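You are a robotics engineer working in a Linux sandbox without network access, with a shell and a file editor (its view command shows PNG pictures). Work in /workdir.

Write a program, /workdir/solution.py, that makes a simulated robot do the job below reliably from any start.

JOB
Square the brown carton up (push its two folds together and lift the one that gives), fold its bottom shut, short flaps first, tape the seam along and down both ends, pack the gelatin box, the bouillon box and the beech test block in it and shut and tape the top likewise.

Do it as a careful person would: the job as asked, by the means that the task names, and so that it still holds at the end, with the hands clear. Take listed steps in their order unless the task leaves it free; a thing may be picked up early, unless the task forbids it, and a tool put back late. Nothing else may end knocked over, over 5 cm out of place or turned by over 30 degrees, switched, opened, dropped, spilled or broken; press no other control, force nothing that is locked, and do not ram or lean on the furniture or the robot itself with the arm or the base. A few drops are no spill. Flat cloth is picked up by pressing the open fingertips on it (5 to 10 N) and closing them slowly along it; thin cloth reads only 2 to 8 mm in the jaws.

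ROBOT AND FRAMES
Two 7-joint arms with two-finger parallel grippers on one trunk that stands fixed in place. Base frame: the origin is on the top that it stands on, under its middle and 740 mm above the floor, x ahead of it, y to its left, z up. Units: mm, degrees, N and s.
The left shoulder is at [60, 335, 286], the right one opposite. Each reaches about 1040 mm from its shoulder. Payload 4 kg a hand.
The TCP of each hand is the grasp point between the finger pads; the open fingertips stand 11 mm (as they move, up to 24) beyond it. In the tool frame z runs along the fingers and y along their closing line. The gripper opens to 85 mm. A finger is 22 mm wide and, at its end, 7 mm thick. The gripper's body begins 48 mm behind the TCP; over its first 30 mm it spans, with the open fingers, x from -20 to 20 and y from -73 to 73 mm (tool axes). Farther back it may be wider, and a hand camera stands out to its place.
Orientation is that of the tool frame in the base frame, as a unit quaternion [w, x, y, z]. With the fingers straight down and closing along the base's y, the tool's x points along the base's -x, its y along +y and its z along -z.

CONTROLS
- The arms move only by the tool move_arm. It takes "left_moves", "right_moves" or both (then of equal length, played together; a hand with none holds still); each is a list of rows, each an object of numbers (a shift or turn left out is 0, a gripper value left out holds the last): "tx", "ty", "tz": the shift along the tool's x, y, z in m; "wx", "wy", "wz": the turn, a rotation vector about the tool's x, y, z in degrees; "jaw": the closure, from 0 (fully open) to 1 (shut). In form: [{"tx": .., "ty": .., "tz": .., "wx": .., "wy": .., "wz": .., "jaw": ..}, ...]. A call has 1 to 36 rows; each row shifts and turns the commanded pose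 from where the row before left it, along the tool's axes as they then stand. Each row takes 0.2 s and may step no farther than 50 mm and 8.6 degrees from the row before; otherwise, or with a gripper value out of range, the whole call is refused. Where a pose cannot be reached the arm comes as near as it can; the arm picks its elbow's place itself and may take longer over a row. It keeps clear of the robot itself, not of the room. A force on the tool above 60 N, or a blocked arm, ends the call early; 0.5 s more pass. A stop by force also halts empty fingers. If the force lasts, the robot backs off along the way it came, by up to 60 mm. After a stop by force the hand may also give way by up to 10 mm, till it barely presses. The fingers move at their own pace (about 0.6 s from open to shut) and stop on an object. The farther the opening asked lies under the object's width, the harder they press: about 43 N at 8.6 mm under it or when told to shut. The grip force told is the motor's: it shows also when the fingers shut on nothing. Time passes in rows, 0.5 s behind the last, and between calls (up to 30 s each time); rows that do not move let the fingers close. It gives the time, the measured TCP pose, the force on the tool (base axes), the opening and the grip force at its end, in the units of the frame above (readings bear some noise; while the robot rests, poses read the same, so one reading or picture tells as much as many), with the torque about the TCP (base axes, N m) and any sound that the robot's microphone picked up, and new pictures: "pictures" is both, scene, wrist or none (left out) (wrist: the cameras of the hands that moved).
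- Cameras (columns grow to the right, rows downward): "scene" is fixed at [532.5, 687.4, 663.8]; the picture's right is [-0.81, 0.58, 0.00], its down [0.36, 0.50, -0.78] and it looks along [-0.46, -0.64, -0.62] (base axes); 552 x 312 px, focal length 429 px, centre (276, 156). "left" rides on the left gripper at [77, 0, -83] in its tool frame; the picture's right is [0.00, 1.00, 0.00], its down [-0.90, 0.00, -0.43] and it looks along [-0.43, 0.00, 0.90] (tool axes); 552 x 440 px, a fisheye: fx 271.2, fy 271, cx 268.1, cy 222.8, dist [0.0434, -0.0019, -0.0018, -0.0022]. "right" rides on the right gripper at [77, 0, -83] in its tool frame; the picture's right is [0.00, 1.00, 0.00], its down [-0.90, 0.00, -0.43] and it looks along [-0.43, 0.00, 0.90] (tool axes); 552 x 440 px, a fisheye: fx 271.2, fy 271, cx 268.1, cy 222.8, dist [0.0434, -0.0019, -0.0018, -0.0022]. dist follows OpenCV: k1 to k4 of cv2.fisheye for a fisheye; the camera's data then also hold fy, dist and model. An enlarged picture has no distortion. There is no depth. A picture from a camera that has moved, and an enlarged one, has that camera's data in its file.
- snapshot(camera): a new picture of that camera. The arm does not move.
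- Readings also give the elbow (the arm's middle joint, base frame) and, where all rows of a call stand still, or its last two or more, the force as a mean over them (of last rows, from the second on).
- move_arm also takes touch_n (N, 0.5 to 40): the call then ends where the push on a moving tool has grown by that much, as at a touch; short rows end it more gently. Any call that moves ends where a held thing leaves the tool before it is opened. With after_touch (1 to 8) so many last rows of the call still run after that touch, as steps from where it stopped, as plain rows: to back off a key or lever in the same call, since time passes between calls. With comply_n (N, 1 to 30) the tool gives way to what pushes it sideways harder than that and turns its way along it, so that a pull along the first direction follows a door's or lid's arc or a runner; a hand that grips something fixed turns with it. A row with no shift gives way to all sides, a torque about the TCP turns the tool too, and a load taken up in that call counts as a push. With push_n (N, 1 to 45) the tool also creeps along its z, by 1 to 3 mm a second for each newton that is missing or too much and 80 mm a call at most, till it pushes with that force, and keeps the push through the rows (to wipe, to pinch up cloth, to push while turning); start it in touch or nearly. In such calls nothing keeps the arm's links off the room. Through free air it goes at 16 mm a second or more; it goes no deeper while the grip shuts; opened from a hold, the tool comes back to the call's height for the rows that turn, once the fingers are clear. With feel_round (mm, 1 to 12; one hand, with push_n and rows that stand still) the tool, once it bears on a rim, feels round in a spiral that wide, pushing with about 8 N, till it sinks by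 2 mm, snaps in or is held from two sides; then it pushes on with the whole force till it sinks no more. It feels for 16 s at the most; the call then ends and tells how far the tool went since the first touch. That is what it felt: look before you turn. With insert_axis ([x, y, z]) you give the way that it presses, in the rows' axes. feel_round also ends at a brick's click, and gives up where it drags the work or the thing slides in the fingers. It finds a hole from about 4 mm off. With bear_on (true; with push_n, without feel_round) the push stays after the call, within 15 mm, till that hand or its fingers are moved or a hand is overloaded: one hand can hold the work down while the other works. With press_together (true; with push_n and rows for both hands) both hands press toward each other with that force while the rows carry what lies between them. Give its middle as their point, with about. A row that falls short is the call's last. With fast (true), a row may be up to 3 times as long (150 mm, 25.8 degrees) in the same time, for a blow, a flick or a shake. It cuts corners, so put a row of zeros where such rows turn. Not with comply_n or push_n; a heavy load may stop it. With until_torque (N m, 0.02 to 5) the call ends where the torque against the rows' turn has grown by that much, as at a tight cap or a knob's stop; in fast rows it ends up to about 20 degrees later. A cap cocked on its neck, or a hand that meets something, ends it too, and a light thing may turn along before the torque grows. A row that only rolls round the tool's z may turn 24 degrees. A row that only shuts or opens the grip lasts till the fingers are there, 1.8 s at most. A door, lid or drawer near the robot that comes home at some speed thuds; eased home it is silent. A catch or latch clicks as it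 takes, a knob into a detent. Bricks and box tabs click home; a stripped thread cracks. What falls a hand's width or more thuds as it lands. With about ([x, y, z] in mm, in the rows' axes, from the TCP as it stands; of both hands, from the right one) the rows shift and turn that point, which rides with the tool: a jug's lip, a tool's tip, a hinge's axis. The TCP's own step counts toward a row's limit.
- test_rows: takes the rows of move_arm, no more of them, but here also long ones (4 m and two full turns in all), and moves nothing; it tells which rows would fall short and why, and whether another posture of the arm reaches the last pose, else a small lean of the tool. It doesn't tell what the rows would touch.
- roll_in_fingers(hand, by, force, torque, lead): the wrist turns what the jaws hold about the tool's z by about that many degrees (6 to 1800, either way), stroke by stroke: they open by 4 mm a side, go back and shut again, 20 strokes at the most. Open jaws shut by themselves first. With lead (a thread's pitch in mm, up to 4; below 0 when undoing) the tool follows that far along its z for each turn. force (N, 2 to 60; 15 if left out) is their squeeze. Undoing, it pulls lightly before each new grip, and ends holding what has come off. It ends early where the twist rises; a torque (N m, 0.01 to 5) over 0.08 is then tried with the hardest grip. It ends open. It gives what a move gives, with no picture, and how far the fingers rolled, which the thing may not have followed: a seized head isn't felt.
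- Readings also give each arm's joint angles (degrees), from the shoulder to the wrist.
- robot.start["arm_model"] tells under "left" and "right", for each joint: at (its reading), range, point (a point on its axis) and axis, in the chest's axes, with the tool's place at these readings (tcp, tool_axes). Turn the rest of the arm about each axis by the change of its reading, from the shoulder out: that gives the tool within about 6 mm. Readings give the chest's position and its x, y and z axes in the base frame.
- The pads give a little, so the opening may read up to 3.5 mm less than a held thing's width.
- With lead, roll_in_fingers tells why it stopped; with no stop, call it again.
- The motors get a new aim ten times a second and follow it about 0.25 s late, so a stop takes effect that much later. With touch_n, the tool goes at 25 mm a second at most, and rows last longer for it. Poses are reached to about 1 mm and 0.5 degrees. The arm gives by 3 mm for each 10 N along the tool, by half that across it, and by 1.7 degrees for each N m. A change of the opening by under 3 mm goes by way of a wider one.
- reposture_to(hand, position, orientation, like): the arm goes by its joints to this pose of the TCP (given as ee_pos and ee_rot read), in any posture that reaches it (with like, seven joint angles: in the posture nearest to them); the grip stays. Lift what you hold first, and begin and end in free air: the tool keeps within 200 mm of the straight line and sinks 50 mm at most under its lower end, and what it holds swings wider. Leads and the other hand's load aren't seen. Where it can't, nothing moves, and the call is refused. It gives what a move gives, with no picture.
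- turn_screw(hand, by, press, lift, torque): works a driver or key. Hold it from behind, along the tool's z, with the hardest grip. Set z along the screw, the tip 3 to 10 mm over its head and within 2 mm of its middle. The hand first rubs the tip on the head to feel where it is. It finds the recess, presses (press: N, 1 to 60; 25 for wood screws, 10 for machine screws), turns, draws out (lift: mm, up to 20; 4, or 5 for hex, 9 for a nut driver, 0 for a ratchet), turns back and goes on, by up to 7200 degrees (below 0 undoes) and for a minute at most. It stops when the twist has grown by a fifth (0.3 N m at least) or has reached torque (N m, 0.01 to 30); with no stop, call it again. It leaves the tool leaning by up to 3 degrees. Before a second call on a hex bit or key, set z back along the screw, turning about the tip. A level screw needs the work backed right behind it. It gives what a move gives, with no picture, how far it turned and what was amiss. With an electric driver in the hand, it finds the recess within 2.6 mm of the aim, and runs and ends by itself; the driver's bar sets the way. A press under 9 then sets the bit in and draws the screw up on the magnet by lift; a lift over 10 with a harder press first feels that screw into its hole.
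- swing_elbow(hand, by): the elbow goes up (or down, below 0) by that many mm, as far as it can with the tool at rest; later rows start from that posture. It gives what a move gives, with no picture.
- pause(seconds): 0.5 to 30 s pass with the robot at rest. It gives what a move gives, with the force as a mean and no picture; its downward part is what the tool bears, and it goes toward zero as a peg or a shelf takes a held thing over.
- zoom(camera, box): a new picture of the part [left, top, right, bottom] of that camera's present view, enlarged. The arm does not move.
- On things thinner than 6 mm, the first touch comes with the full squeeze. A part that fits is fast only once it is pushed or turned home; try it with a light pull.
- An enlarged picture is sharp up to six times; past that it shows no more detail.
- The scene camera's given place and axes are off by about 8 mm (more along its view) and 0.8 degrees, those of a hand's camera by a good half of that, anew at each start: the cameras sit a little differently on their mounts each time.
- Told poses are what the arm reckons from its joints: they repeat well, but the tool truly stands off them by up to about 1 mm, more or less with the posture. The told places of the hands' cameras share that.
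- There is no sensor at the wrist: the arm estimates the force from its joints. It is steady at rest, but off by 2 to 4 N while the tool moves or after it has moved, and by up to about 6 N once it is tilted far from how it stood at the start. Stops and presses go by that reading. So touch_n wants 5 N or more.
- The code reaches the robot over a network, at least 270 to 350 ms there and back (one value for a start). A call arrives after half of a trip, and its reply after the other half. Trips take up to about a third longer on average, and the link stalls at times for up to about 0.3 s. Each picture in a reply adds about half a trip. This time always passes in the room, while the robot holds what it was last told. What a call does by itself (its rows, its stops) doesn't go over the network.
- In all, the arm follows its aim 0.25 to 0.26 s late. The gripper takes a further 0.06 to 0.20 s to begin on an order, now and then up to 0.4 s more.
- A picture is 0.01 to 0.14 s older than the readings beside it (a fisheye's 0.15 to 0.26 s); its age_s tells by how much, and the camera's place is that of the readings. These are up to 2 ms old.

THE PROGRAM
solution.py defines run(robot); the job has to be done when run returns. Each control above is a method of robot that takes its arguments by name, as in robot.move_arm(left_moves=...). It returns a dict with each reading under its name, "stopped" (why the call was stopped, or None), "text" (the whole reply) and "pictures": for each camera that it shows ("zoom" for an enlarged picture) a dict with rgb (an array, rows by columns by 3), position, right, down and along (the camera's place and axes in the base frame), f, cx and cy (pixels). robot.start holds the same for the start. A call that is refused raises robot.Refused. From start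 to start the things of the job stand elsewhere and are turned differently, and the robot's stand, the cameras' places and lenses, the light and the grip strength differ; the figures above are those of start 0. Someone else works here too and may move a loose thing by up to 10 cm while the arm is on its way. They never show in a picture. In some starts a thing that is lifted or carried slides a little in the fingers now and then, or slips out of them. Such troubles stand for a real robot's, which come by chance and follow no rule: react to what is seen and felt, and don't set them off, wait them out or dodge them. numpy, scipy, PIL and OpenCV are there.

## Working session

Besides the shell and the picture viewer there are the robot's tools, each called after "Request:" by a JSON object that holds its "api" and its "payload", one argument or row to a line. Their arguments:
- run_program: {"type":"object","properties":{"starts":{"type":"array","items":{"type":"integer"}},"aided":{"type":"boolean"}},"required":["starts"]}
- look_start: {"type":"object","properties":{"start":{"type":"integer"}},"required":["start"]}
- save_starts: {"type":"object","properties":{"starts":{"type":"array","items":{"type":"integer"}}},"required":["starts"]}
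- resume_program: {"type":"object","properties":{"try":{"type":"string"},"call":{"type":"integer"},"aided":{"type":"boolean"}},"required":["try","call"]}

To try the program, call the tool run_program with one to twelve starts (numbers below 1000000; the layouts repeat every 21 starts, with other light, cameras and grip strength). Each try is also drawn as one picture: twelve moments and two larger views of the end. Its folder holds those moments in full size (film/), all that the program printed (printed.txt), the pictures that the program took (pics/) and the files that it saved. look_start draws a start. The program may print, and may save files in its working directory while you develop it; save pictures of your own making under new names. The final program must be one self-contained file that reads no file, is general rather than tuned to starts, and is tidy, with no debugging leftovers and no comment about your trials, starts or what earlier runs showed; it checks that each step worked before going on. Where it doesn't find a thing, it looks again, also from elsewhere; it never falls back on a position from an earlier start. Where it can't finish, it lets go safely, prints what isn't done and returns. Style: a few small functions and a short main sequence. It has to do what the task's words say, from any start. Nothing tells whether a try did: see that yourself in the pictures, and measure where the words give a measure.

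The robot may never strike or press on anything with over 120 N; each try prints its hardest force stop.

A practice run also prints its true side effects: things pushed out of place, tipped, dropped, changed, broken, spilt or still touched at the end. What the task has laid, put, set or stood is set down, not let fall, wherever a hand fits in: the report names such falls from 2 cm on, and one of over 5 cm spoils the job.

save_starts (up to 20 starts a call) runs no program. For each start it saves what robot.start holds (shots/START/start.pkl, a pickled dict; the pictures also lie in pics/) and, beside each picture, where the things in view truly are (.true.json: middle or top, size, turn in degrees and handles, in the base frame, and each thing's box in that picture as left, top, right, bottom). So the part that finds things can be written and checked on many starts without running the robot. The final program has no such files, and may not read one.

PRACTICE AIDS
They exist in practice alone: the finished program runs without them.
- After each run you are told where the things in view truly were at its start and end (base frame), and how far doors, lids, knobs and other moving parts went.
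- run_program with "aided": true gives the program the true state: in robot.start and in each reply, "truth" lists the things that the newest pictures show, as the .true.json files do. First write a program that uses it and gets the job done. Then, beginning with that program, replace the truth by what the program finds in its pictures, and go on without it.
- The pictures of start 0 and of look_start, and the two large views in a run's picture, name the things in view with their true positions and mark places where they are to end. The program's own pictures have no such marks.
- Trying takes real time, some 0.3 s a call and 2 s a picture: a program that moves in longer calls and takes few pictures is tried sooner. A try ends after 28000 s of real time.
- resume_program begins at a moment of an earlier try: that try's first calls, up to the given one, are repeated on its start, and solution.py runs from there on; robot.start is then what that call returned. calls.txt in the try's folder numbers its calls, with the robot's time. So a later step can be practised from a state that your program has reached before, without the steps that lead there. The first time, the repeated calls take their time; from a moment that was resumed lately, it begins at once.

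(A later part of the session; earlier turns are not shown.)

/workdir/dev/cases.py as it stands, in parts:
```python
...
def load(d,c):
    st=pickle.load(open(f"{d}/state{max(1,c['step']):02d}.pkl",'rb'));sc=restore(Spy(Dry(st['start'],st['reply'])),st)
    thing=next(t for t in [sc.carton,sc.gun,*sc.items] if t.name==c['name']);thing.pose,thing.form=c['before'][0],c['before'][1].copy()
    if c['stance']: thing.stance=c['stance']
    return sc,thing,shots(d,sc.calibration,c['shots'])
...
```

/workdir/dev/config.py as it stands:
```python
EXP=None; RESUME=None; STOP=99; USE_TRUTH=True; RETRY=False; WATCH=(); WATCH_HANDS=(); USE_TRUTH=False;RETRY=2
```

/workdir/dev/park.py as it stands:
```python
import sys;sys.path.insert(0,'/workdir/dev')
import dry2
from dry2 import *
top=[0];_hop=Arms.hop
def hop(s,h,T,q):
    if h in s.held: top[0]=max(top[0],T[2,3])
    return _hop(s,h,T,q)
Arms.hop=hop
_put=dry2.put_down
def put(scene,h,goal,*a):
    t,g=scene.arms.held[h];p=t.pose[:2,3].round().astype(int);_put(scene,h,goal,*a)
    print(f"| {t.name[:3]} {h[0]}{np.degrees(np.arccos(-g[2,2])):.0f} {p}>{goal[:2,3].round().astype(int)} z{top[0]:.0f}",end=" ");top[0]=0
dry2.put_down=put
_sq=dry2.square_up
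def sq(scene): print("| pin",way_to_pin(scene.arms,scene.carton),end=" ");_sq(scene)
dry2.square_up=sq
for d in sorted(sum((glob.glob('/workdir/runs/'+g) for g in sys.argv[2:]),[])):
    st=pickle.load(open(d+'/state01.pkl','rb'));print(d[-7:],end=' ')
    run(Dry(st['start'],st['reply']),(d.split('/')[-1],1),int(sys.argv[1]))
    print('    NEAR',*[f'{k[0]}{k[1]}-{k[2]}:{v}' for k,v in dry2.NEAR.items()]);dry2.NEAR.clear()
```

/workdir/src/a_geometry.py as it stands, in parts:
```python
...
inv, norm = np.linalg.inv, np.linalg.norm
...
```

```bash
cd /workdir; cat src/c_vision.py src/d_things.py src/e_scene.py
```

```text
# ---------------------------------------------------------------- pictures

FOCAL, WIDE, HIGH = 240, 760, 520                # the distortion-free picture
RAYS = unit(np.dstack([*np.meshgrid(np.arange(WIDE) - WIDE / 2, np.arange(HIGH) - HIGH / 2),
                       np.full((HIGH, WIDE), FOCAL)])).astype(np.float32)
PIXELS = np.arange(HIGH * WIDE).reshape(HIGH, WIDE)
CAMERA = pose([77, 0, -83], axes([-0.4305, 0, 0.9026], Y))
TINTS = {"bench": (-0.10, 0.07), "brown": (0.22, -0.35), "green": (-0.22, -0.20),   # log red/green, log blue/green
         "purple": (0.16, 0.26), "red": (0.90, -0.17), "amber": (0.50, -0.80)}
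FLOOR_TINT = (0.11, -0.19)


def view(eye, target, up):
    """The tool pose that has the hand's camera at eye and shows the target above the fingers."""
    along = np.subtract(target, eye)
    return pose(eye, axes(along, np.cross(along, up)) @ turn(X, -10)) @ inv(CAMERA)


class Picture:
    """A hand camera's picture, freed of the fisheye's distortion and of its colour cast."""

    def __init__(self, shot, robot_balls):
        self.told = self.pose = pose(shot["position"], axes(shot["along"], shot["right"]))
        angle = np.arccos(RAYS[..., 2])
        scale = np.polyval([*shot["dist"][::-1], 1], angle ** 2) / np.sinc(angle / np.pi)
        source = RAYS[..., :2] * scale[..., None] * (shot["f"], shot["fy"]) + (shot["cx"], shot["cy"])
        rgb = cv2.remap(cv2.GaussianBlur(shot["rgb"].astype(np.float32), (0, 0), 0.6),
                        source.astype(np.float32), None, cv2.INTER_LINEAR)
        self.grey = rgb.mean(2).astype(np.uint8)
        self.tint = np.log((rgb[..., ::2] + 4) / (rgb[..., 1:2] + 4))
        self.clear = (rgb.max(2) > 25) & (angle < 1.0)
        for *centre, radius in carried(inv(self.pose), robot_balls).astype(np.float32):
            if norm(centre) > radius:
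                self.clear &= RAYS @ np.array(centre) < np.sqrt(norm(centre) ** 2 - radius ** 2)

    def correct(self, mount, cast):
        self.pose, self.tint = self.told @ mount, self.tint - np.float32(cast)
        return self

    def votes(self, colours):
        """1 where a pixel has one of the colours, -1 where it has another, 0 where the robot hides it."""
        off = {name: norm(self.tint - np.float32(tint), axis=2) for name, tint in TINTS.items()}
        own = np.min([off.pop(name) for name in colours], 0)
        other = np.min(list(off.values()), 0)
        floor = np.uint8(norm(self.tint - np.float32(FLOOR_TINT), axis=2) < np.minimum(own, other))
        floor = cv2.morphologyEx(floor, cv2.MORPH_OPEN, np.ones((4, 4)))
        return np.clip(3 * (other - own) / (other + own), -1, 1.0 - 2 * floor) * self.clear

    def pixels(self, points):
        local = (points - self.pose[:3, 3]) @ self.pose[:3, :3]
        return local[..., :2] * FOCAL / np.maximum(local[..., 2:], 10) + (WIDE / 2, HIGH / 2)

    def sample(self, image, points):
        return cv2.remap(image.astype(np.float32), self.pixels(points).astype(np.float32), None, cv2.INTER_LINEAR)

    def cover(self, image, solids):
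        """The pixels of the image that these convex solids would cover."""
        pixels = self.pixels(solids)
        low = np.clip(pixels.min((0, 1)), 0, (WIDE - 1, HIGH - 1)).astype(int)
        high = np.clip(pixels.max((0, 1)) + 2, 1, (WIDE, HIGH)).astype(int)
        mask = np.zeros((high - low)[::-1], np.uint8)
        for outline in ((pixels - low) * 16).astype(np.int32):
            cv2.fillConvexPoly(mask, cv2.convexHull(outline), 1, shift=4)
        return image[low[1]:high[1], low[0]:high[0]][mask.view(bool)]


def mount_error(pictures):
    """How a camera sits off its told place: rays to the same detail from two places have to meet."""
    sift, matcher, pairs = cv2.SIFT_create(contrastThreshold=0.015), cv2.BFMatcher(), []
    details = [(p, *sift.detectAndCompute(p.grey, p.clear.astype(np.uint8))) for p in pictures]
    for (one, spots, codes), (two, other_spots, other_codes) in itertools.combinations(details, 2):
        pairs += [((one.told, two.told), (spots[a.queryIdx].pt, other_spots[a.trainIdx].pt))
                  for a, b in matcher.knnMatch(codes, other_codes, 2) if a.distance < 0.75 * b.distance]
    places, pixels = map(np.array, zip(*pairs))
    rays = unit(np.insert(pixels - 0.25 - (WIDE / 2, HIGH / 2), 2, FOCAL, axis=2))

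    def mount(x):
        return pose(3 * x[:3], Rotation.from_rotvec(0.3 * x[3:], degrees=True).as_matrix())

    def misses(x):
        T = places @ mount(x)
        way = unit(T[:, 1, :3, 3] - T[:, 0, :3, 3])
        a, b = np.cross(way, (T[..., :3, :3] @ rays[..., None])[..., 0].swapaxes(0, 1))
        return FOCAL * (np.cross(a, b) * way).sum(1) / np.hypot(norm(a, axis=1), norm(b, axis=1))

    x = np.zeros(6)
    for limit in (3, 1, 0.5):
        x = least_squares(lambda x: np.r_[limit * np.arctan(misses(x) / limit), 0.4 * x], x).x
    return mount(x)


def climb(score, x, steps, halvings):
    """Pattern search for the highest score. Returns its place."""
    x, best = np.array(x, float), score(np.array(x, float))
    single = np.diag(steps)[np.nonzero(steps)]
    pairs = [a + sign * b for a, b in itertools.combinations(single[:4], 2) for sign in (1, -1)]
    moves = np.vstack([single, *pairs])
    for scale in 0.5 ** np.arange(halvings + 1):
        before = None
        while best != before:
            before = best
            for move in np.vstack([moves, -moves]) * scale:
                while (value := score(x + move)) > best:
                    best, x = value, x + move
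    return x


# ---------------------------------------------------------------- things

CORNERS = np.array(list(itertools.product((-1, 1), repeat=3)))
LENGTH, WIDTH, DEPTH, FLAP, BOARD = 220, 150, 101, 76, 4     # the carton's inner size, flaps and thickness


def slab(centre, size):
    return np.add(centre, CORNERS * size / 2)


def lying_at(x, y, yaw):
    return pose([x, y, 0], turn(Z, yaw))


class Thing:
    """Something made of convex solids. Its origin is on the bench, its x axis along its length."""

    form = give = np.zeros(0)                                # what bends in it, and the steps to try that in

    def __init__(self, name, colours, shape=None):
        self.name, self.colours, self.shape, self.pose = name, colours, np.array(shape), None

    def solids(self, form):
        return self.shape

    def bounds(self):
        points = self.solids(self.form).reshape(-1, 3)
        return (points.max(0) + points.min(0)) / 2, (points.max(0) - points.min(0)) / 2

    def box(self):
        centre, half = self.bounds()
        return self.pose @ pose(centre), half

    def balls(self):
        """A row of balls along each solid."""
        return np.array([[*centre, norm(s[0] - s[3]) / 2] for s in self.solids(self.form)
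                         for centre in np.linspace(s[:4].mean(0), s[4:].mean(0), 7)[1::2]])


class Item(Thing):
    """A box to pack. The fingers close on its y sides; slot is its place in the carton."""

    def __init__(self, name, colour, size, slot):
        super().__init__(name, [colour], [slab(size[2] / 2 * Z, size)])
        self.size, self.slot = size, slot


class Gun(Thing):
    """The tape gun on its side, from the middle of its handle."""

    ROLLER = pose([228.3, -34.1, 29], turn(Z, 53))           # x toward the blade, z along the axle
    ROLLER_RADIUS = 12.5

    def __init__(self):
        roll = [carried(lying_at(127, 26, yaw), slab(29 * Z, [103, 34, 48])) for yaw in range(0, 180, 36)]
        nose = carried(lying_at(209, -20, -35), slab(29 * Z, [70, 8, 48]))
        super().__init__("tape gun", ["red", "amber"], [slab([2, 0, 29], [130, 22, 26]), *roll, nose])


class Carton(Thing):
    """Its form is the angle between its walls and the angles of its upper short and long flaps."""

    def __init__(self):
        super().__init__("carton", ["brown", "amber"])
        self.stance, self.form = "lying", np.array([2.0, 0, 0])

    @property
    def give(self):
        return [4, 0, 0 if self.stance == "lying" else 8]

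    @property
    def rim(self):
        """The height of the upper long flaps' folds."""
        return DEPTH + (2.5 if self.stance == "upright" else FLAP)

    def low_fold(self):
        """The middle of the fold that stays on the bench while the lying carton is opened."""
        return self.pose[:3, 3] - (LENGTH + WIDTH * cos(self.form[0])) / 2 * self.pose[:3, 0]

    def open_to(self, angle):
        self.pose = self.pose @ pose(WIDTH / 2 * (cos(angle) - cos(self.form[0])) * X)
        self.form = np.array([angle, 0.0, 0.0])

    def solids(self, form):
        side, end = WIDTH / 2 * heading(max(form[0], 2)), LENGTH / 2 * X
        corners, rim, panels = [end - side, end + side, side - end, -end - side], self.rim * Z, []
        for a, b, flap in zip(corners, corners[1:] + corners[:1], [*form[1:]] * 2):
            out = unit([b[1] - a[1], a[0] - b[0], 0])
            panels += [[a, b - a, rim, BOARD * out],
                       [a + rim, b - a, FLAP * (Z * cos(flap) - out * sin(flap)), BOARD * out]]
        if self.stance == "upright":
            panels.append([corners[3], 2 * end, 2 * side, BOARD * Z])
        solids = np.c_[np.ones(8), CORNERS > 0] @ np.array(panels)
        if self.stance == "lying":
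            return solids[..., [0, 2, 1]] + [0, -FLAP - DEPTH / 2, side[1] + BOARD]
        return solids


# ---------------------------------------------------------------- finding things

CELL = 8
GRID = np.dstack([*np.mgrid[-960:960:CELL, -960:960:CELL], np.zeros((1920 // CELL,) * 2)])
UNSEEN = [(X, 610, 2000), (-X, 90, 2000), (Y, 700, 2000), (-Y, 700, 2000), (X, 380, 280)]   # side, distance, height
SURVEY = [([200, 180, 560], [60, 150, 0], -X),               # eye, target and up of the left hand's views
          ([220, 60, 450], [100, 380, 0], -Y),
          ([330, 370, 450], [120, 90, 0], X - Y),
          ([420, 200, 440], [130, 130, 0], X + Y)]


def colour_cast(picture):
    """By how much the bench's tint in this picture differs from its own."""
    tints = picture.sample(picture.tint, GRID)[(norm(GRID - 100 * X, axis=2) < 280) & (picture.sample(picture.clear, GRID) == 1)]
    bluer_half = tints[np.argsort(tints @ [1, -1])[:len(tints) // 2]]
    return np.median(bluer_half, 0) - TINTS["bench"]


def without_specks(mask, least_width):
    disc = cv2.getStructuringElement(cv2.MORPH_ELLIPSE, (least_width // CELL | 1,) * 2)
    return cv2.morphologyEx(np.uint8(mask), cv2.MORPH_OPEN, disc)


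def largest_patch(mask):
    _, labels, stats, _ = cv2.connectedComponentsWithStats(without_specks(mask, 100))
    return labels == 1 + np.argmax(np.r_[stats[1:, cv2.CC_STAT_AREA], 0])


def within(points, box, margin=0):
    """Which points lie over or under a level box."""
    T, half = box
    return (np.abs(carried(inv(T), points))[..., :2] < half[:2] + margin).all(-1)


def spanning(T, low, high):
    """The box between two corners in the frame T."""
    return T @ pose(np.add(low, high) / 2), np.abs(np.subtract(high, low)) / 2


def leaning_board(T, left, right, front):
    return spanning(T @ pose(front * Y, turn(X, -22)), [left, 0, 0], [right, 250, 305])


class Scene:
    """Knows where the bench and the things are, and looks for them with the hands' cameras."""

    def __init__(self, robot):
        self.robot, self.arms = robot, Arms(robot)
        self.carton, self.gun = Carton(), Gun()
        self.items = [Item("gelatin box", "purple", [85, 54, 30], lying_at(-32, -23, 90)),
                      Item("bouillon box", "green", [75, 46, 32], lying_at(33, -25, 90)),
                      Item("beech test block", "brown", [40, 60, 35], lying_at(0, 47, -90))]
        self.arms.things = [self.carton, self.gun, *self.items]
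        self.arms.furniture = [(pose(out * (reach + 1000)), np.array([1000, 1000, height])) for out, reach, height in UNSEEN]
        self.calibration = {}
        self.bench = self.open_bench = self.flat_place = self.site = self.gun_hand = None

    def picture(self, h):
        shot = self.robot.snapshot(camera=h)["pictures"][h]
        return Picture(shot, np.vstack([TRUNK, *map(self.arms.balls, HANDS)])).correct(*self.calibration[h])

    def picture_from(self, h, T):
        self.arms.reach({h: [T]})
        return self.picture(h)

    def look_round(self, h):
        self.arms.rest(OTHER[h])
        return [self.picture_from(h, view(*np.array(row) * [1, SIDE[h], 1])) for row in SURVEY]

    def survey(self):
        """Calibrates both cameras, maps the bench, finds the things and picks the place to work at."""
        arms, pictures = self.arms, []
        arms.move({h: shifted(arms.aim[h], (400 - arms.aim[h][2, 3]) * Z) for h in HANDS})
        for h in sorted(HANDS, key=lambda h: SIDE[h] * arms.aim[h][1, 3]):
            self.calibration[h] = np.eye(4), 0
            own = self.look_round(h)
            self.calibration[h] = mount_error(own), colour_cast(own[0])
            pictures += [p.correct(*self.calibration[h]) for p in own]
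        self.take_stock(pictures)

    def take_stock(self, pictures):
        self.map_bench(pictures)
        self.find_all(pictures)
        self.gun_hand = "left" if self.gun.pose[1, 3] > 0 else "right"
        self.site, x = (lying_at(230, -88, 0), 215) if self.gun_hand == "left" else (lying_at(236, 88, -90), 238)
        self.flat_place = lying_at(x, 0, np.copysign(90, self.carton.pose[1, 0]))

    def map_bench(self, pictures):
        """Finds the bench and the instruction board on it. Behind and beside the bench the arms keep out."""
        def share(masks):
            seen = np.sum([p.sample(mask & p.clear, GRID) for p, mask in zip(pictures, masks)], 0)
            return seen / np.maximum(looks, 1)

        looks = np.sum([p.sample(p.clear, GRID) for p in pictures], 0)
        blue, brown = share(p.tint @ [-1, 1] > 0.1 for p in pictures), share(p.votes(["brown"]) > 0 for p in pictures)
        top = without_specks(cv2.morphologyEx(np.uint8(blue > 0.5), cv2.MORPH_CLOSE, np.ones((3, 3))), 110) > 0
        centre, size, angle = cv2.minAreaRect(GRID[top][:, :2].astype(np.float32))
        T, (long, short) = lying_at(*centre, angle + 90 * (size[0] < size[1])), np.sort(size)[::-1] / 2
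        self.bench = T, np.array([long, short, 0])
        card = largest_patch(within(GRID, self.bench) & (brown > 0.7))
        board = GRID[largest_patch(within(GRID, self.bench, -20) & (blue < 0.35) & (looks > 0.9) & ~card)]
        T = T @ lying_at(0, 0, 180 * (carried(inv(T), GRID[card])[:, 1].mean() > 0))     # y toward the wall
        far = np.sign(T[:3, 0] @ T[:3, 3])
        self.arms.furniture = [spanning(T, [-2000, short, 0], [2000, 2000, 2000]),
                               spanning(T, [far * long, -2000, 0], [far * 2000, 2000, 2000]),
                               spanning(T, [-far * (long + 150), -2000, 0], [-far * 2000, 0, 45]),
                               leaning_board(T, -far * (long + 255), -far * 2000, 50)]
        self.open_bench = within(GRID, self.bench)
        if len(board):
            def front(frame):
                points = carried(inv(frame), board)
                return points[points[:, 1] < points[:, 1].min() + 50]

            T = max((T @ lying_at(0, 0, yaw) for yaw in range(-30, 31, 2)), key=lambda frame: len(front(frame)))
            (left, y, _), (right, _, _) = front(T).min(0) - CELL, front(T).max(0) + CELL
            self.arms.furniture.append(leaning_board(T, left, right, y))
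            self.open_bench &= ~within(GRID, spanning(T, [left - 20, y - 20, 0], [right + 20, 2000, 0]))

    def votes(self, thing, picture):
        """The picture's votes for the thing, without those of the pixels that other things account for."""
        votes = picture.votes(thing.colours)
        for other in self.arms.standing():
            if other.name != thing.name:
                solids = carried(other.pose, other.solids(other.form) * [1.04, 1.04, 1])
                votes.flat[picture.cover(PIXELS, solids)] = 0
        return votes

    def fit(self, thing, pictures, guesses):
        """Fits the thing's outline to its colours in the pictures. Returns its pose and form, or None."""
        votes = [self.votes(thing, p) for p in pictures]

        def covered(x, grown=1):
            solids = carried(lying_at(*x[:3]), thing.solids(x[3:]) * [grown, grown, 1])
            return np.concatenate([p.cover(v, solids) for p, v in zip(pictures, votes)])

        def score(x):
            return covered(x).sum() - 5 * np.abs(x[3:] - thing.form).sum()

        steps = [8, 8, 4, *thing.give]
        starts = sorted((np.r_[T[:2, 3], bearing(T[:3, 0]), thing.form] for T in guesses), key=score)
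        x = climb(score, max((climb(score, x, steps, 0) for x in starts[-3:]), key=score), steps, 4)
        inner, outer = covered(x), covered(x, 1.4)
        filled = (inner > 0).sum() / max(100, (inner != 0).sum())
        spilt = ((outer > 0.8).sum() - (inner > 0.8).sum()) / max(100, (outer != 0).sum() - (inner != 0).sum())
        self.quality = filled, spilt
        return (lying_at(*x[:3]), x[3:]) if filled > 0.5 and spilt < 0.5 else None

    def likely_poses(self, thing, pictures):
        """Poses round the spot of the bench that looks most like the thing."""
        centre, half = thing.bounds()
        votes = np.array([p.sample(self.votes(thing, p), GRID + centre[2] * Z) for p in pictures])
        share = np.maximum(votes, 0).sum(0) / (np.abs(votes).sum(0) + 0.1) * self.open_bench
        spread = np.sqrt(half[0] * half[1]) / CELL
        blob = cv2.GaussianBlur(share, (0, 0), 0.6 * spread) - 1.3 * cv2.GaussianBlur(share, (0, 0), 1.6 * spread)
        x, y, _ = GRID.reshape(-1, 3)[blob.argmax()]
        return [lying_at(x, y, yaw) @ pose(-centre) for yaw in range(0, 360, 20)]

    def recognise(self, thing, pictures):
        """Looks for the thing in these pictures, first where it was. Returns whether it is there."""
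        found = thing.pose is not None and self.fit(thing, pictures, [thing.pose])
        if not found:
            found = self.fit(thing, pictures, self.likely_poses(thing, pictures))
            if found and thing is self.carton and found[1][0] < 15:
                found = self.slots_first(found[0], pictures), found[1]
        if found:
            thing.pose, thing.form = found
        return bool(found)

    @staticmethod
    def slots_first(T, pictures):
        """Turns the flat carton's pose so that x points from the slots in its upper layer to the fold that gives."""
        lines = np.array([[[x, y, 12] for y in np.r_[-115:-60:5, 65:120:5]] for x in np.arange(-12, 13) - (LENGTH - WIDTH) / 2])

        def darkness(T):
            greys = [np.median(p.sample(p.grey, carried(T, lines)), axis=1) for p in pictures
                     if p.sample(p.clear, carried(T, lines)).mean() > 0.9]
            return np.mean([np.median(grey) - grey.min() for grey in greys] or 0)

        return max((T, T @ lying_at(0, 0, 180)), key=darkness)

    def find(self, thing, pictures):
        """Finds the thing in these pictures, or else by looking round."""
        if self.recognise(thing, pictures):
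            return
        if not any(self.recognise(thing, self.look_round(h)) for h in HANDS if h not in self.arms.held):
            raise Failed(f"the {thing.name} is nowhere to be seen")

    def find_all(self, pictures):
        for thing in self.arms.things:
            self.find(thing, pictures)

    def look_at_carton(self):
        """Finds the carton from both sides, or with the one hand that is free."""
        centre, pictures = self.site[:3, 3], []
        for h in sorted(set(HANDS) - set(self.arms.held), key=lambda h: SIDE[h] * self.arms.aim[h][1, 3]):
            out = np.array([110, 240 * SIDE[h], 0])
            pictures.append(self.picture_from(h, view(centre + out + 500 * Z, centre + 80 * Z, out)))
        self.find(self.carton, pictures)
        return pictures

    def approach(self, thing, plan, like=None):
        """Takes the hands to the starts of the paths that plan() gives, and makes sure that the thing is still there."""
        paths, place, form = plan(), thing.pose, thing.form
        self.arms.reach(paths, like)
        seen = self.recognise(thing, [self.picture(h) for h in paths]) and near(place, thing.pose, 15, 10)
        if thing is self.carton:
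            thing.pose, thing.form = place, form                # from so near it is seen less well than before
            if not seen:
                self.look_at_carton()
                if seen := near(place, thing.pose, 15, 10):
                    self.arms.reach(plan(), like)
        if not seen:
            raise Failed(f"the {thing.name} is not where it was")
        return plan()
```

```bash
cd /workdir; awk '/^STEP 17/,0' runs/053_start0/log.txt | cut -c1-210 | sed -n 14,75p
```

```text
SHUT [228.5 -87. ] -0.7500000000000001 [89.8 90.  90. ] had [232.5 -88.5] -0.7500000000000001 (np.float64(0.9833217512161223), np.float64(0.008504770969080215))
   true [232.5 -89. ] -1.0000000000000024 [89.9 89.7 89.3]
  #400 t=1228 hop l[350 328 202] q=[  35   20   54  113  -20   71 -117] off=1 
  #401 t=1232 hop l[431  99 424] q=[  41   -4   38  110  -53   61 -138] off=4 
  #402 t=1234 hop l[212 -29 293] q=[  50    0   22  142  -86   51 -142] off=6 
  #403 t=1238 hop l[111 -85 359] q=[  64   -8    4  123  -52   40 -123] off=2 
  #404 t=1240 l[111.3 -84.1 255.8] F[-1 -1 -3] w=22.1/43
  #405 t=1242 l[133.3 -85.6 254.5] F[-8  1  0] w=22.1/42
  #406 t=1245 l[135.7 -84.8 296.5] F[-6  2 -4] w=22.1/42 heard: rip, rip
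  #407 t=1248 l[145.3 -84.8 318.6] F[-1  1 -1] w=22.1/42 heard: rip
  #408 t=1249 l[156.1 -84.9 318.2] F[-2  1  6] w=22.1/43
  #409 t=1250 l[156.4 -85.  318.1] F[-2  2 10] w=22.1/42
  #410 t=1253 l[200.3 -85.6 318.1] F[-2  0  8] w=22.1/43 heard: rip
  #411 t=1256 l[249.9 -86.  317.9] F[-2  0 11] w=22.1/42 heard: rip, rip
  #412 t=1258 r[298.5 -93.5 122.5] F[ 3  0 -1] w=85.3/0 stopped in row 3 (right hand): the held thing left the tool; the commanded pose is now the
  #413 t=1260 r[299.6 -94.7 155.4] F[ 3  1 -4] w=85.3/0
  #414 t=1262 r[ 251.3 -147.8  143.2] F[ 1  0 -2] w=16.3/0
  #415 t=1264 r[ 251.5 -148.2  129.9] F[-1 -1  8] w=16.3/0
  #416 t=1267 l[299.9 -86.8 315.5] F[0 1 4] w=22.1/43 heard: rip
  #417 t=1272 l[395.3 -87.2 295.5] F[-3  2  5] w=22.1/43 heard: rip, rip
  #418 t=1276 l[478.5 -88.4 257.5] F[-2  1  6] w=22.1/43 heard: rip, rip
  #419 t=1279 l[498.9 -88.9 241.9] F[-1  1 -3] w=22.1/43
  #420 t=1281 l[492.5 -87.5 247. ] F[ 6  1 -4] w=22.1/43 heard: rip
  #421 t=1282 l[489.5 -87.1 247.1] F[ 9  2 -2] w=22.1/43
  #422 t=1285 l[488.2 -87.2 206.2] F[ 8  0 -3] w=22.1/43 heard: rip, snap, rip
  #423 t=1287 l[526.4 -89.2 203. ] F[-2  1 -4] w=22.1/43 heard: snap, rip
  #424 t=1288 l[528.1 -89.6 302.8] F[-2  0 -4] w=22.1/43 heard: snap
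  #425 t=1290 r[ 251.5 -153.2  191.8] F[ 4  0 -1] w=16.3/0
  #426 t=1294 hop r[ 350 -420  380] q=[ -82   36 -112   93 -147 -100  107] off=1 
  #427 t=1295 r[ 349.9 -419.8  380. ] F[1 1 0] w=85.3/0
  #428 t=1299 hop l[398 490 202] q=[   2   37   48   90  -22   88 -110] off=1 
  #429 t=1301 hop l[152 530 140] q=[   2   49   63  118   -9   68 -122] off=0 
  #430 t=1305 l[152.1 529.7  53.4] F[-2  0 -4] w=22.1/42
  #431 t=1308 l[152.4 529.6  30.4] F[-1  0 -5] w=22.1/43 stopped in row 10 (left hand): the force on the tool changed by as much as was asked; the 
  #432 t=1310 l[152.3 529.5  30.4] F[-1  0 -1] w=30.3/0
  #433 t=1312 l[152.5 529.2 141.1] F[-1  0 -1] w=30.3/0
  #434 t=1315 hop r[ 669 -325  442] q=[ -39   21  -68   92 -111  -50   57] off=1 
  #435 t=1319 hop r[647 -20 611] q=[  2   8 -28  92 -76  -1   8] off=3 
  #436 t=1323 hop r[423  28 567] q=[ 44  -6  14  91 -37  49 -45] off=2 
  #437 t=1326 hop r[ 300 -240  443] q=[ 83 -18  58  90  -2  99 -92] off=5 
  #439 t=1331 hop l[381 298 314] q=[  72   12   68  100    1   80 -127] off=3 
  #440 t=1335 hop l[299  63 442] q=[ 142  -21   80   83    7   91 -125] off=4 
see carton [438, 441] ok=True q=[0.96, 0.01] 0.3s at [230.5 -88.5] 0.8 [89. 90. 90.] ERR [-0.5  0.5] 0.8 true form [90.  90.  90.2]
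```

```bash
cd /workdir; cat dev/mk.sh dev/lg.sh dev/all.sh; cat dev/dry2.py | head -80
```

```text
#!/bin/bash
# mk.sh 'RESUME=..;STOP=..'  -> development build
cd /workdir; echo "EXP=None; RESUME=None; STOP=99; USE_TRUTH=True; RETRY=False; WATCH=(); WATCH_HANDS=(); $1" > dev/config.py; cat src/*.py > solution.py; python3 -m py_compile solution.py
#!/bin/bash
# lg.sh RUN [from-step] : compact log
d=$(ls -d /workdir/runs/$1* | tail -1); sed -n "/STEP ${2:-}/,\$p" $d/log.txt | grep -v ' hop .*off=[0-9] $' | grep -vE '^ +(File|try:|~|\^|raise|return)|^Traceback|^$' | sed -E 's/stopped in row ([0-9]+) \((.)[a-z]* hand\): the force on the tool changed.*/TOUCH \2\1/; s/true form/true/; s/ +/ /g; s/\[ /[/g; s/ \]/]/g; s/ok=True //; s/ [0-9.]+s at/ at/' | cut -c1-190
#!/bin/bash
# all.sh STOP [runs] : dry run of every layout
cd /workdir; export OMP_NUM_THREADS=1; S=${1:-99}; shift; R=${@:-$(cd runs; ls -d 036* 042*)}
echo $R | tr ' ' '\n' | xargs -P2 -I{} sh -c "timeout 400 python3 dev/park.py $S {} 2>&1 | grep -v -e WHY -e prefix -e 'trunk other' | tr '\n' ' '; echo" > /tmp/p1.txt
sed -E 's/ +/ /g; s/\[ /[/g; s/tap (l|r)([0-9]+) [^z]*z/tap \1\2 z/g; s/>\[(198 -111|263 -113|230 -41|213 120|211 55|283 88)\]//g; s/ z[0-9]+//g; s/7h.-tap:-?[0-9]+//; s/reached 18 call//; s/ \| tap l45//g; s/NEAR *$//; s/clock//; s/\| pin \(0, 52\)/|/' /tmp/p1.txt
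"""python3 dev/dry2.py RUNGLOB STEP [STOP]  |  python3 dev/dry2.py survey START"""
import sys,glob,pickle
for f in sorted(glob.glob('/workdir/src/*.py')): exec(compile(open(f).read(),f,'exec'))
class Dry:
    class Refused(Exception): pass
    def __init__(s,start,reply):
        s.start=start;s.s=dict(reply,text='',stopped=None);s.ch={h:Chain(start['arm_model'][h],np.array(start['chest position'])) for h in HANDS}
    def set(s,h,q,T):
        *v,w=Rotation.from_matrix(T[:3,:3]).as_quat();s.s[h+'_joint angles']=list(q);s.s[h+'_ee_pos']=list(T[:3,3]);s.s[h+'_ee_rot']=[w,*v]
    def move_arm(s,**kw):
        s.s['text']=''
        for h in HANDS:
            rows=kw.get(h+'_moves')
            if not rows: continue
            w,*v=s.s[h+'_ee_rot'];T=pose(s.s[h+'_ee_pos'],Rotation.from_quat([*v,w]).as_matrix());q=np.array([s.s[h+'_joint angles']])
            for r in rows:
                T=T@pose([1000*r.get(k,0) for k in('tx','ty','tz')],Rotation.from_rotvec([r.get(k,0) for k in('wx','wy','wz')],degrees=True).as_matrix())
                q,ok=s.ch[h].solve(T,q,30)
                if not ok[0]: s.s['text']=f'!!!! {h} SHORT'
                bystanders(h,T)
                if 'jaw' in r:
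                    s.s[h+'_grip_width']=round(85*(1-r['jaw']),1);f=sys._getframe()
                    while f:
                        if f.f_code.co_name=='pick_up' and s.s[h+'_grip_width']<f.f_locals['width']: s.s[h+'_grip_width']=f.f_locals['width'];s.s[h+'_finger_force']=10
                        f=f.f_back
            s.set(h,q[0],T);n=len(rows)
        s.s['clock']+=0.2*n+0.8
        B=[s.ch[h].balls(np.array([s.s[h+'_joint angles']]),hand_balls(s.s[h+'_grip_width']))[0] for h in HANDS]
        g=min(ball_gap(*B),*[ball_gap(b[3:],TRUNK) for b in B])
        if g<10: s.s['text']+=f' !!!! gap {g:.0f}'
        return dict(s.s)
    def reposture_to(s,hand,position,orientation,like):
        s.s['clock']+=1.5+np.abs(np.array(like)-s.s[hand+'_joint angles']).max()/35
        w,*v=orientation;s.set(hand,like,pose(position,Rotation.from_quat([*v,w]).as_matrix()));return dict(s.s)
NEAR={}
def bystanders(h,T):
    f=sys._getframe();L={}
    while f: L[f.f_code.co_name]=f.f_locals;f=f.f_back
    if 'attempt' not in L: return
    scene=L['attempt']['scene'];mine=[L[k]['thing'] for k in('pick_up','put_down') if k in L]
    sets={'hand':carried(T,scene.arms.body(h))};c=scene.carton
    if 'roll_over' in L and 'paths' in L['roll_over'] and len(L['move']['paths'][h])>5:
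        S=c.solids(c.form);P=np.vstack([np.linspace(S[:,i],S[:,j],12).reshape(-1,3) for i,j in((0,4),(3,7),(2,6),(0,2),(4,6))])
        sets['carton']=np.c_[carried(T@inv(L['roll_over']['paths'][h][2])@c.pose,P),np.zeros(len(P))]
    for t in scene.arms.standing():
        if t is not c and t not in mine:
            for k,B in sets.items():
                g=box_gap(B,*t.box());key=(scene.step,k[0]+h[0],t.name[:3])
                if g<NEAR.get(key,15): NEAR[key]=round(g)
def give(s,h): return np.array([0,8*SIDE[h],6.])
Arms.give=give
def seam_is_taped(*a): return True
def press(self,x,z,tilt,normal): self.arms.heard+='rip'+'snap'*(x>100 and z<-40);self.arms.move({self.h:self.tool(x,z,tilt)},step=5,angle=3)
Taping.press=press
_reach=Arms.best_postures
def reach(s,paths):
    try: return _reach(s,paths)
    except Failed:
      for h,path in paths.items():
        path=subdivided([path],40,10)[0]
        ch=s.chain[h];seeds=np.random.RandomState(1).uniform(ch.low,ch.high,(200,7))*0.8;runs=ch.follow(path,seeds)
        print('WHY',h,'runs',len(runs),'stretch',norm(np.array(path)[:,:3]@[0,0,-310,1]-ch.points[1],axis=1).round()[::max(1,len(path)//10)])
        if not len(runs): print('   prefix',[(k,len(ch.follow(path[:k],seeds))) for k in range(1,len(path)+1,max(1,len(path)//8))])
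        else:
            res=[]
            for r in runs:
                B=ch.balls(r,s.body(h));res.append([ball_gap(B[:,3:],TRUNK).min(),ball_gap(B[:,3:],s.balls(OTHER[h])).min(),ball_gap(B[:,11:],B[:,:4]).min(),ball_gap(B[:,12:24],B[:,4:9]).min(),*[box_gap(B[:,1:],*b).min() for b in s.furniture],min(box_gap(B[:,1:12],*b).min() for b in [t.box() for t in s.standing()]),(B[:,:12,2]-B[:,:12,3]).min()])
            print('   trunk other self self2 furn*5 things table',np.round(max(res,key=min)))
      raise
Arms.best_postures=reach
if __name__=='__main__':
  if sys.argv[1]=='survey':
    for k in sys.argv[2:]:
        st=pickle.load(open(f'/workdir/shots/{k}/start.pkl','rb'));spy=Spy(Dry(st,st));arms=Arms(spy);t0=time.time()
        arms.furniture = [(pose(out * (reach + 1000)), np.array([1000, 1000, height])) for out, reach, height in
                          ((X, 610, 2000), (-X, 90, 2000), (Y, 700, 2000), (-Y, 700, 2000), (X, 380, 280))]
        arms.move({h: shifted(arms.aim[h], (400 - arms.aim[h][2, 3]) * Z) for h in HANDS})
        for h in sorted(HANDS, key=lambda h: SIDE[h] * arms.aim[h][1, 3]):
            arms.rest(OTHER[h])
            for T in survey_views(h): arms.reach(h,[T])
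```

```bash
cd /workdir; for r in 053_start0 053_start3 053_start12; do echo == $r; grep -n -e 'snap' -e 'STEP 1[07]' runs/$r/log.txt | cut -c1-150; done; echo; awk '/^STEP 10/,/^STEP 11/' runs/053_start0/log.txt | grep -v hop | cut -c1-120 | sed -n 12,42p
```

```text
== 053_start0
199:STEP 10 tape the bottom: call 203 clock 624 real 847
235:  #238 t=722 l[483.  -87.1 296.3] F[ 6  1 -4] w=22.1/43 heard: snap
383:STEP 17 tape the top: call 386 clock 1183 real 1685
420:  #422 t=1285 l[488.2 -87.2 206.2] F[ 8  0 -3] w=22.1/43 heard: rip, snap, rip
421:  #423 t=1287 l[526.4 -89.2 203. ] F[-2  1 -4] w=22.1/43 heard: snap, rip
422:  #424 t=1288 l[528.1 -89.6 302.8] F[-2  0 -4] w=22.1/43 heard: snap
== 053_start3
178:STEP 10 tape the bottom: call 181 clock 601 real 837
219:  #221 t=713 l[472.4 -79.7 287.6] F[ 4 -1 -6] w=23.2/21 heard: snap
360:STEP 17 tape the top: call 363 clock 1149 real 1646
399:  #401 t=1271 l[485.4 -79.1 200. ] F[ 3 -1 -3] w=22.4/21 heard: rip, snap, rip
401:  #403 t=1274 l[527.4 -79.2 299.9] F[-2 -1 -4] w=22.4/21 heard: snap
== 053_start12
214:STEP 10 tape the bottom: call 219 clock 639 real 842
255:  #259 t=751 l[467.3 -80.3 293.6] F[10  0 -3] w=22.4/32 heard: snap
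431:STEP 17 tape the top: call 442 clock 1327 real 1820
453:  #463 t=1397 l[132.3 -92.4 254.5] F[-4  1 -5] w=22.0/32 heard: rip, snap, rip, snap, rip hardest press of base, trunk or arm so far: 64 N stops s
455:  #465 t=1401 l[136.7 -92.1 297.8] F[-4  0 -5] w=22.0/32 heard: snap, rip, rip hardest press of base, trunk or arm so far: 64 N stops so far: 2
459:  #469 t=1411 l[251.6 -91.9 319.7] F[-1  1  8] w=22.0/33 heard: snap hardest press of base, trunk or arm so far: 64 N stops so far: 2
524:  #537 t=1614 l[489.4 -61.7 203.3] F[ 7  2 -2] w=22.0/32 heard: rip, snap, rip hardest press of base, trunk or arm so far: 64 N stops so far: 2
526:  #539 t=1618 l[530.1 -59.5 302.2] F[ 3  3 -3] w=22.0/33 heard: snap hardest press of base, trunk or arm so far: 64 N stops so far: 2

  #220 t=678 l[118.5 -85.2 328.7] F[-2  0 -3] w=22.1/43
  #221 t=680 l[143.3 -86.  327.7] F[-6  1 -3] w=22.1/43
  #222 t=681 l[146.2 -86.  327.8] F[-8  0 -3] w=22.1/43
  #223 t=683 l[147.8 -85.8 371.3] F[-6 -1 -4] w=22.1/43 heard: rip, rip
  #224 t=686 l[157.6 -85.7 394. ] F[-2  0  0] w=22.1/42 heard: rip
  #225 t=688 l[167.8 -85.6 393.4] F[-3  1  6] w=22.1/43
  #226 t=690 l[213.  -86.1 393.2] F[-3  1  7] w=22.1/43 heard: rip, rip
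  #227 t=693 l[262.9 -86.6 393.1] F[-1  0  7] w=22.1/43 heard: rip
  #228 t=695 r[305.5 -94.2 197.6] F[4 2 0] w=85.3/0 stopped in row 4 (right hand): the held thing left the tool; the com
  #229 t=696 r[306.9 -94.7 228.7] F[2 2 0] w=85.3/0
  #230 t=699 r[ 259.1 -148.8  217. ] F[ 4  2 -2] w=16.7/0
  #231 t=701 r[ 259.2 -148.1  203.9] F[ 0  2 12] w=16.7/0
  #232 t=704 l[312.5 -87.2 391.2] F[-1  1  2] w=22.1/42 heard: rip
  #233 t=708 l[408.5 -87.6 371.5] F[-2  1  4] w=22.1/42 heard: rip
  #234 t=713 l[493.3 -89.1 334.1] F[-3  1  5] w=22.1/43
  #235 t=716 l[512.3 -90.5 319.2] F[-1  1 -3] w=22.1/43
  #236 t=718 l[505.4 -89.  323.1] F[ 5  1 -3] w=22.1/43
  #237 t=720 l[502.8 -88.3 281.5] F[ 6  0 -3] w=22.1/43
  #238 t=722 l[483.  -87.1 296.3] F[ 6  1 -4] w=22.1/43 heard: snap
  #239 t=724 l[521.3 -90.1 295.2] F[-1  1 -4] w=22.1/43
  #240 t=726 l[523.  -89.7 395.6] F[ 0  1 -6] w=22.1/43
  #241 t=728 r[ 258.9 -153.1  265.7] F[ 1  2 -1] w=16.7/0
  #243 t=733 r[ 350.2 -420.7  379.8] F[ 2  2 -1] w=85.3/0
  #247 t=744 l[153.8 529.2  53. ] F[-1  0 -2] w=22.1/43
  #248 t=747 l[153.7 528.9  30.9] F[-1  0 -4] w=22.1/42 stopped in row 10 (left hand): the force on the tool changed by 
  #249 t=749 l[153.7 529.   30.8] F[-2  0 -1] w=30.3/0
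  #250 t=751 l[153.7 528.8 141.6] F[-2 -1 -2] w=30.3/0
see carton [252, 255] ok=True q=[0.96, 0.0] 0.3s at [243. -79.] 4.2 [91.2 90.  90. ] ERR [ 1.4 -1.9] 0.3 true form [90.1
STEP 11 turn the carton over: call 255 clock 763 real 1075
```

```bash
cd /workdir; ls runs/053_start0 runs/053_start0/film | head -80 | tr '\n' ' '; grep -l 'snap' runs/*/log.txt | tr '\n' ' '
```

```text
runs/053_start0: calls.txt cases.pkl film film.png log.txt pics printed.txt shot004.pkl shot006.pkl shot008.pkl shot010.pkl shot013.pkl shot015.pkl shot017.pkl shot019.pkl shot025.pkl shot037.pkl shot047.pkl shot062.pkl shot070.pkl shot083.pkl shot090.pkl shot097.pkl shot099.pkl shot103.pkl shot110.pkl shot112.pkl shot116.pkl shot117.pkl shot124.pkl shot126.pkl shot130.pkl shot131.pkl shot141.pkl shot143.pkl shot153.pkl shot154.pkl shot164.pkl shot168.pkl shot173.pkl shot180.pkl shot182.pkl shot186.pkl shot187.pkl shot195.pkl shot196.pkl shot201.pkl shot203.pkl shot208.pkl shot214.pkl shot216.pkl shot252.pkl shot255.pkl shot264.pkl shot265.pkl shot274.pkl shot279.pkl shot288.pkl shot289.pkl shot294.pkl shot296.pkl shot303.pkl shot312.pkl shot323.pkl shot333.pkl shot345.pkl shot354.pkl shot367.pkl shot368.pkl shot378.pkl shot379.pkl shot384.pkl shot386.pkl shot391.pkl shot397.pkl shot399.pkl shot438.pkl shot441.pkl solution.py runs/046_start0/log.txt runs/047_start0/log.txt runs/053_start0/log.txt runs/053_start12/log.txt runs/053_start3/log.txt 
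```

```bash
cd /workdir; cat > /tmp/v.py <<'E'
import pickle,sys,numpy as np,cv2
run=sys.argv[1]; ims=[]
for n in sys.argv[2:]:
    h,shot,b=pickle.load(open(f'/workdir/runs/{run}/shot{int(n):03d}.pkl','rb')); im=shot['rgb'][60:300,130:420]
    im=cv2.resize(im,None,fx=2,fy=2,interpolation=cv2.INTER_CUBIC); cv2.putText(im,n,(5,20),0,0.7,(255,0,0),2); ims.append(im)
while len(ims)%2: ims.append(0*ims[0])
cv2.imwrite('/tmp/s.png',np.vstack([np.hstack(ims[i:i+2]) for i in range(0,len(ims),2)])[...,::-1])
E
python3 /tmp/v.py 053_start0 252 255 438 441; ls runs/053_start0/film; tail -5 runs/053_start0/calls.txt | cut -c1-200
```

```text
00_0s.png
01_48s.png
02_95s.png
03_147s.png
04_216s.png
05_307s.png
06_480s.png
07_666s.png
08_869s.png
09_1016s.png
10_1200s.png
11_1336s.png
437 1326.1 s reposture_to
438 1326.4 s snapshot
439 1330.9 s reposture_to
440 1335.0 s reposture_to
441 1335.3 s snapshot
```

View /tmp/s.png

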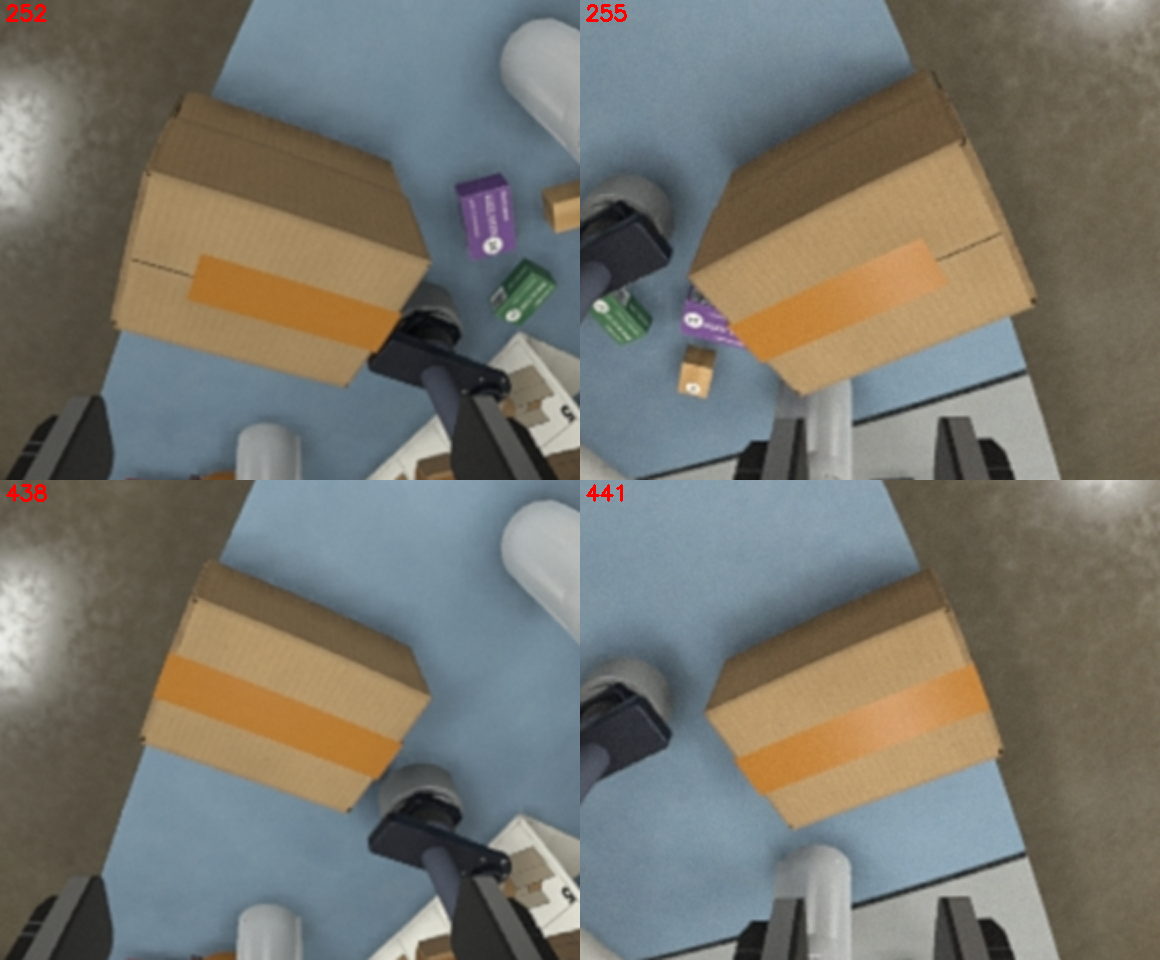

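```bash
cd /workdir; grep -h '^see carton' runs/053_start3/log.txt | cut -c1-60 | tail -22 | tr '\n' ';'; echo; awk '/^STEP 17/,0' runs/053_start12/log.txt | grep -v ' hop ' | sed 's/hardest press.*//' | cut -c1-130 | sed -n 5,32p; awk '/^STEP 10/,/^STEP 11/' runs/053_start12/log.txt | grep '^see'|cut -c1-80;  tail -1 runs/053_start12/log.txt | cut -c1-80
```

```text
see carton [119, 121] ok=True q=[0.96, 0.0] 0.3s at [205.7 -;see carton [132, 133] ok=True q=[0.96, 0.01] 0.4s at [209.7 ;see carton [142, 146] ok=True q=[0.92, -0.59] 0.3s at [247.9;see carton [151] ok=True q=[0.88, -0.21] 0.3s at [248.9  -4.;see carton [158, 160] ok=True q=[0.94, -0.16] 0.3s at [238. ;see carton [164, 165] ok=True q=[0.89, -0.23] 0.4s at [239.5;see carton [173, 174] ok=True q=[0.94, -0.01] 0.4s at [235.5;see carton [179, 181] ok=True q=[0.95, 0.0] 0.3s at [237.5 -;see carton [193] ok=True q=[0.96, -0.04] 0.2s at [235.  -88.;see carton [235, 239] ok=True q=[0.96, 0.0] 0.3s at [239.5 -;see carton [250, 251] ok=True q=[0.95, 0.0] 0.4s at [242.5 -;see carton [260, 265] ok=True q=[0.96, 0.0] 0.5s at [229.  -;see carton [271, 272] ok=True q=[0.94, 0.0] 0.5s at [226.5 -;see carton [277, 279] ok=True q=[0.95, 0.01] 0.3s at [229. -;see carton [294] ok=True q=[0.96, 0.01] 0.3s at [231.5 -90.5;see carton [316] ok=True q=[0.94, -0.0] 0.3s at [231. -83.] ;see carton [334] ok=True q=[0.85, 0.01] 0.3s at [225.5 -84. ;see carton [345, 346] ok=True q=[0.88, 0.01] 0.4s at [231. -;see carton [355, 356] ok=True q=[0.7, 0.0] 0.3s at [227.5 -8;see carton [361, 363] ok=True q=[0.94, 0.0] 0.3s at [230.5 -;see carton [376] ok=True q=[0.93, -0.0] 0.3s at [227.  -87.5;see carton [415, 419] ok=True q=[0.95, 0.0] 0.3s at [231.5 -;
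  #451 t=1362 l[-316.1  440.3   30.3] F[2 1 0] w=54.0/0 
  #452 t=1364 l[-316.   440.2   30.1] F[2 1 0] w=22.0/33 
  #453 t=1366 l[-315.6  439.9  140.4] F[ 2  2 -4] w=22.0/33 
see carton [455] ok=True q=[0.93, -0.0] 0.2s at [227.5 -94. ] 1.5 [90.2 90.  44. ] ERR [-2.1  0.1] -0.5 true form [89.8 91.4 44. ]
  #456 t=1377 r[294.5 -97.1 119.5] F[-4  1 12] w=86.8/2 
SHUT [226. -86.] 4.75 [89.8 90.  89. ] had [229. -94.] 0.2500000000000002 (np.float64(0.992452408240852), np.float64(0.00722938887
   true [228.5 -87.3] 4.999999999999994 [89.8 90.1 88.4]
  #462 t=1395 l[107.9 -92.2 256.6] F[ 2  2 -4] w=22.0/33 
  #463 t=1397 l[132.3 -92.4 254.5] F[-4  1 -5] w=22.0/32 heard: rip, snap, rip, snap, rip 
  #464 t=1398 l[135.7 -92.5 254.2] F[-4  0 -4] w=22.0/34 
  #465 t=1401 l[136.7 -92.1 297.8] F[-4  0 -5] w=22.0/32 heard: snap, rip, rip 
  #466 t=1403 l[146.6 -91.9 320.7] F[ 2  2 -1] w=22.0/33 heard: rip 
  #467 t=1405 l[156.3 -92.7 320. ] F[0 1 6] w=22.0/33 
  #468 t=1408 l[202.1 -92.7 319.8] F[1 2 4] w=22.0/32 
  #469 t=1411 l[251.6 -91.9 319.7] F[-1  1  8] w=22.0/33 heard: snap 
  #470 t=1413 l[251.7 -91.5 365.4] F[ 2  1 -4] w=22.0/33 left hand out of reach, approached as far as the arm can: row 6 (row 6: t
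MISHAP a move ended early (out of reach). tape_seam start shift move
  #471 t=1414 r[296.  -98.1 117.8] F[-2 -2  9] w=87.2/3 
  #472 t=1415 r[ 300.8 -104.   124.9] F[ 0 -2  2] w=85.2/0 
  #473 t=1417 r[ 328.6 -127.9  170.1] F[-2  0 -1] w=85.2/0 
  #479 t=1435 l[-316.   440.6   54.1] F[3 3 1] w=22.0/33 
  #480 t=1438 l[-315.8  440.6   36. ] F[ 2  2 -1] w=22.0/32 
  #481 t=1439 l[-316.1  440.3   35.7] F[2 1 2] w=30.4/0 
  #482 t=1442 l[-316.6  440.9  145.8] F[1 1 1] w=30.4/0 
  #486 t=1452 l[349.6 420.4 380.1] F[ 2  1 -1] w=84.8/0 r[ 349.8 -420.1  380.2] F[-1  1  1] w=85.2/0 
see carton [488, 490, 492, 494, 497, 499, 501, 503] ok=True q=[0.96, 0.0] 1.0s at [231. -87.] 5.0 [89.5 90.  87. ] ERR [-1.5  0.4]
see tape gun [488, 490, 492, 494, 497, 499, 501, 503] ok=True q=[0.75, -0.14] 0.7s at [-297.7  461.3] -127.2 []
see tape gun [507] ok=True q=[0.84, -0.03] 0.1s at [-301.7  462.3] -124.8 [] ERR [ 4.3 -0.4] 0.3 true form []
see tape gun [225] ok=True q=[0.85, -0.03] 0.1s at [-298.7  458.8] -124.5 [] ERR
see carton [231] ok=True q=[0.97, -0.04] 0.2s at [232.  -90.5] 1.0 [88.8 90.  44
see carton [273, 278] ok=True q=[0.96, 0.0] 0.3s at [232.  -89.5] 3.0 [88.5 90. 
see carton [551, 556] ok=True q=[0.95, 0.0] 0.3s at [233.5 -87.5] 5.0 [87.8 90. 
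```

```bash
cd /workdir; cat > dev/v.py <<'E'
"""v.py RUN:shot ... : crops round the carton -> /tmp/s.png"""
import pickle,sys,numpy as np,cv2,glob
ims=[]
for a in sys.argv[1:]:
    run,n=a.split(':'); h,s,b=pickle.load(open(f'/workdir/runs/{run}/shot{int(n):03d}.pkl','rb'))
    c=np.array([230,88 if run.endswith(('t2','t14')) else -88,90.]); d=c-s['position']; x,y,z=(d@s[k] for k in('right','down','along')); rho=np.hypot(x,y); k=s['f']*np.arctan2(rho,z)/rho
    half=int(s['f']*170/np.linalg.norm(d)); im=cv2.getRectSubPix(s['rgb'],(2*half,int(1.5*half)),(float(k*x+s['cx']),float(k*y+s['cy'])))
    im=cv2.resize(im,(320,240),interpolation=cv2.INTER_CUBIC); cv2.putText(im,a,(5,15),0,0.5,(255,255,255),1); ims.append(im)
while len(ims)%4: ims.append(0*ims[0])
cv2.imwrite('/tmp/s.png',np.vstack([np.hstack(ims[i:i+4]) for i in range(0,len(ims),4)])[...,::-1])
E
python3 dev/v.py 053_start3:{235,239,415,419} 053_start12:{273,488,490,492,494,503,551,556}
```

```text
(no output)
```

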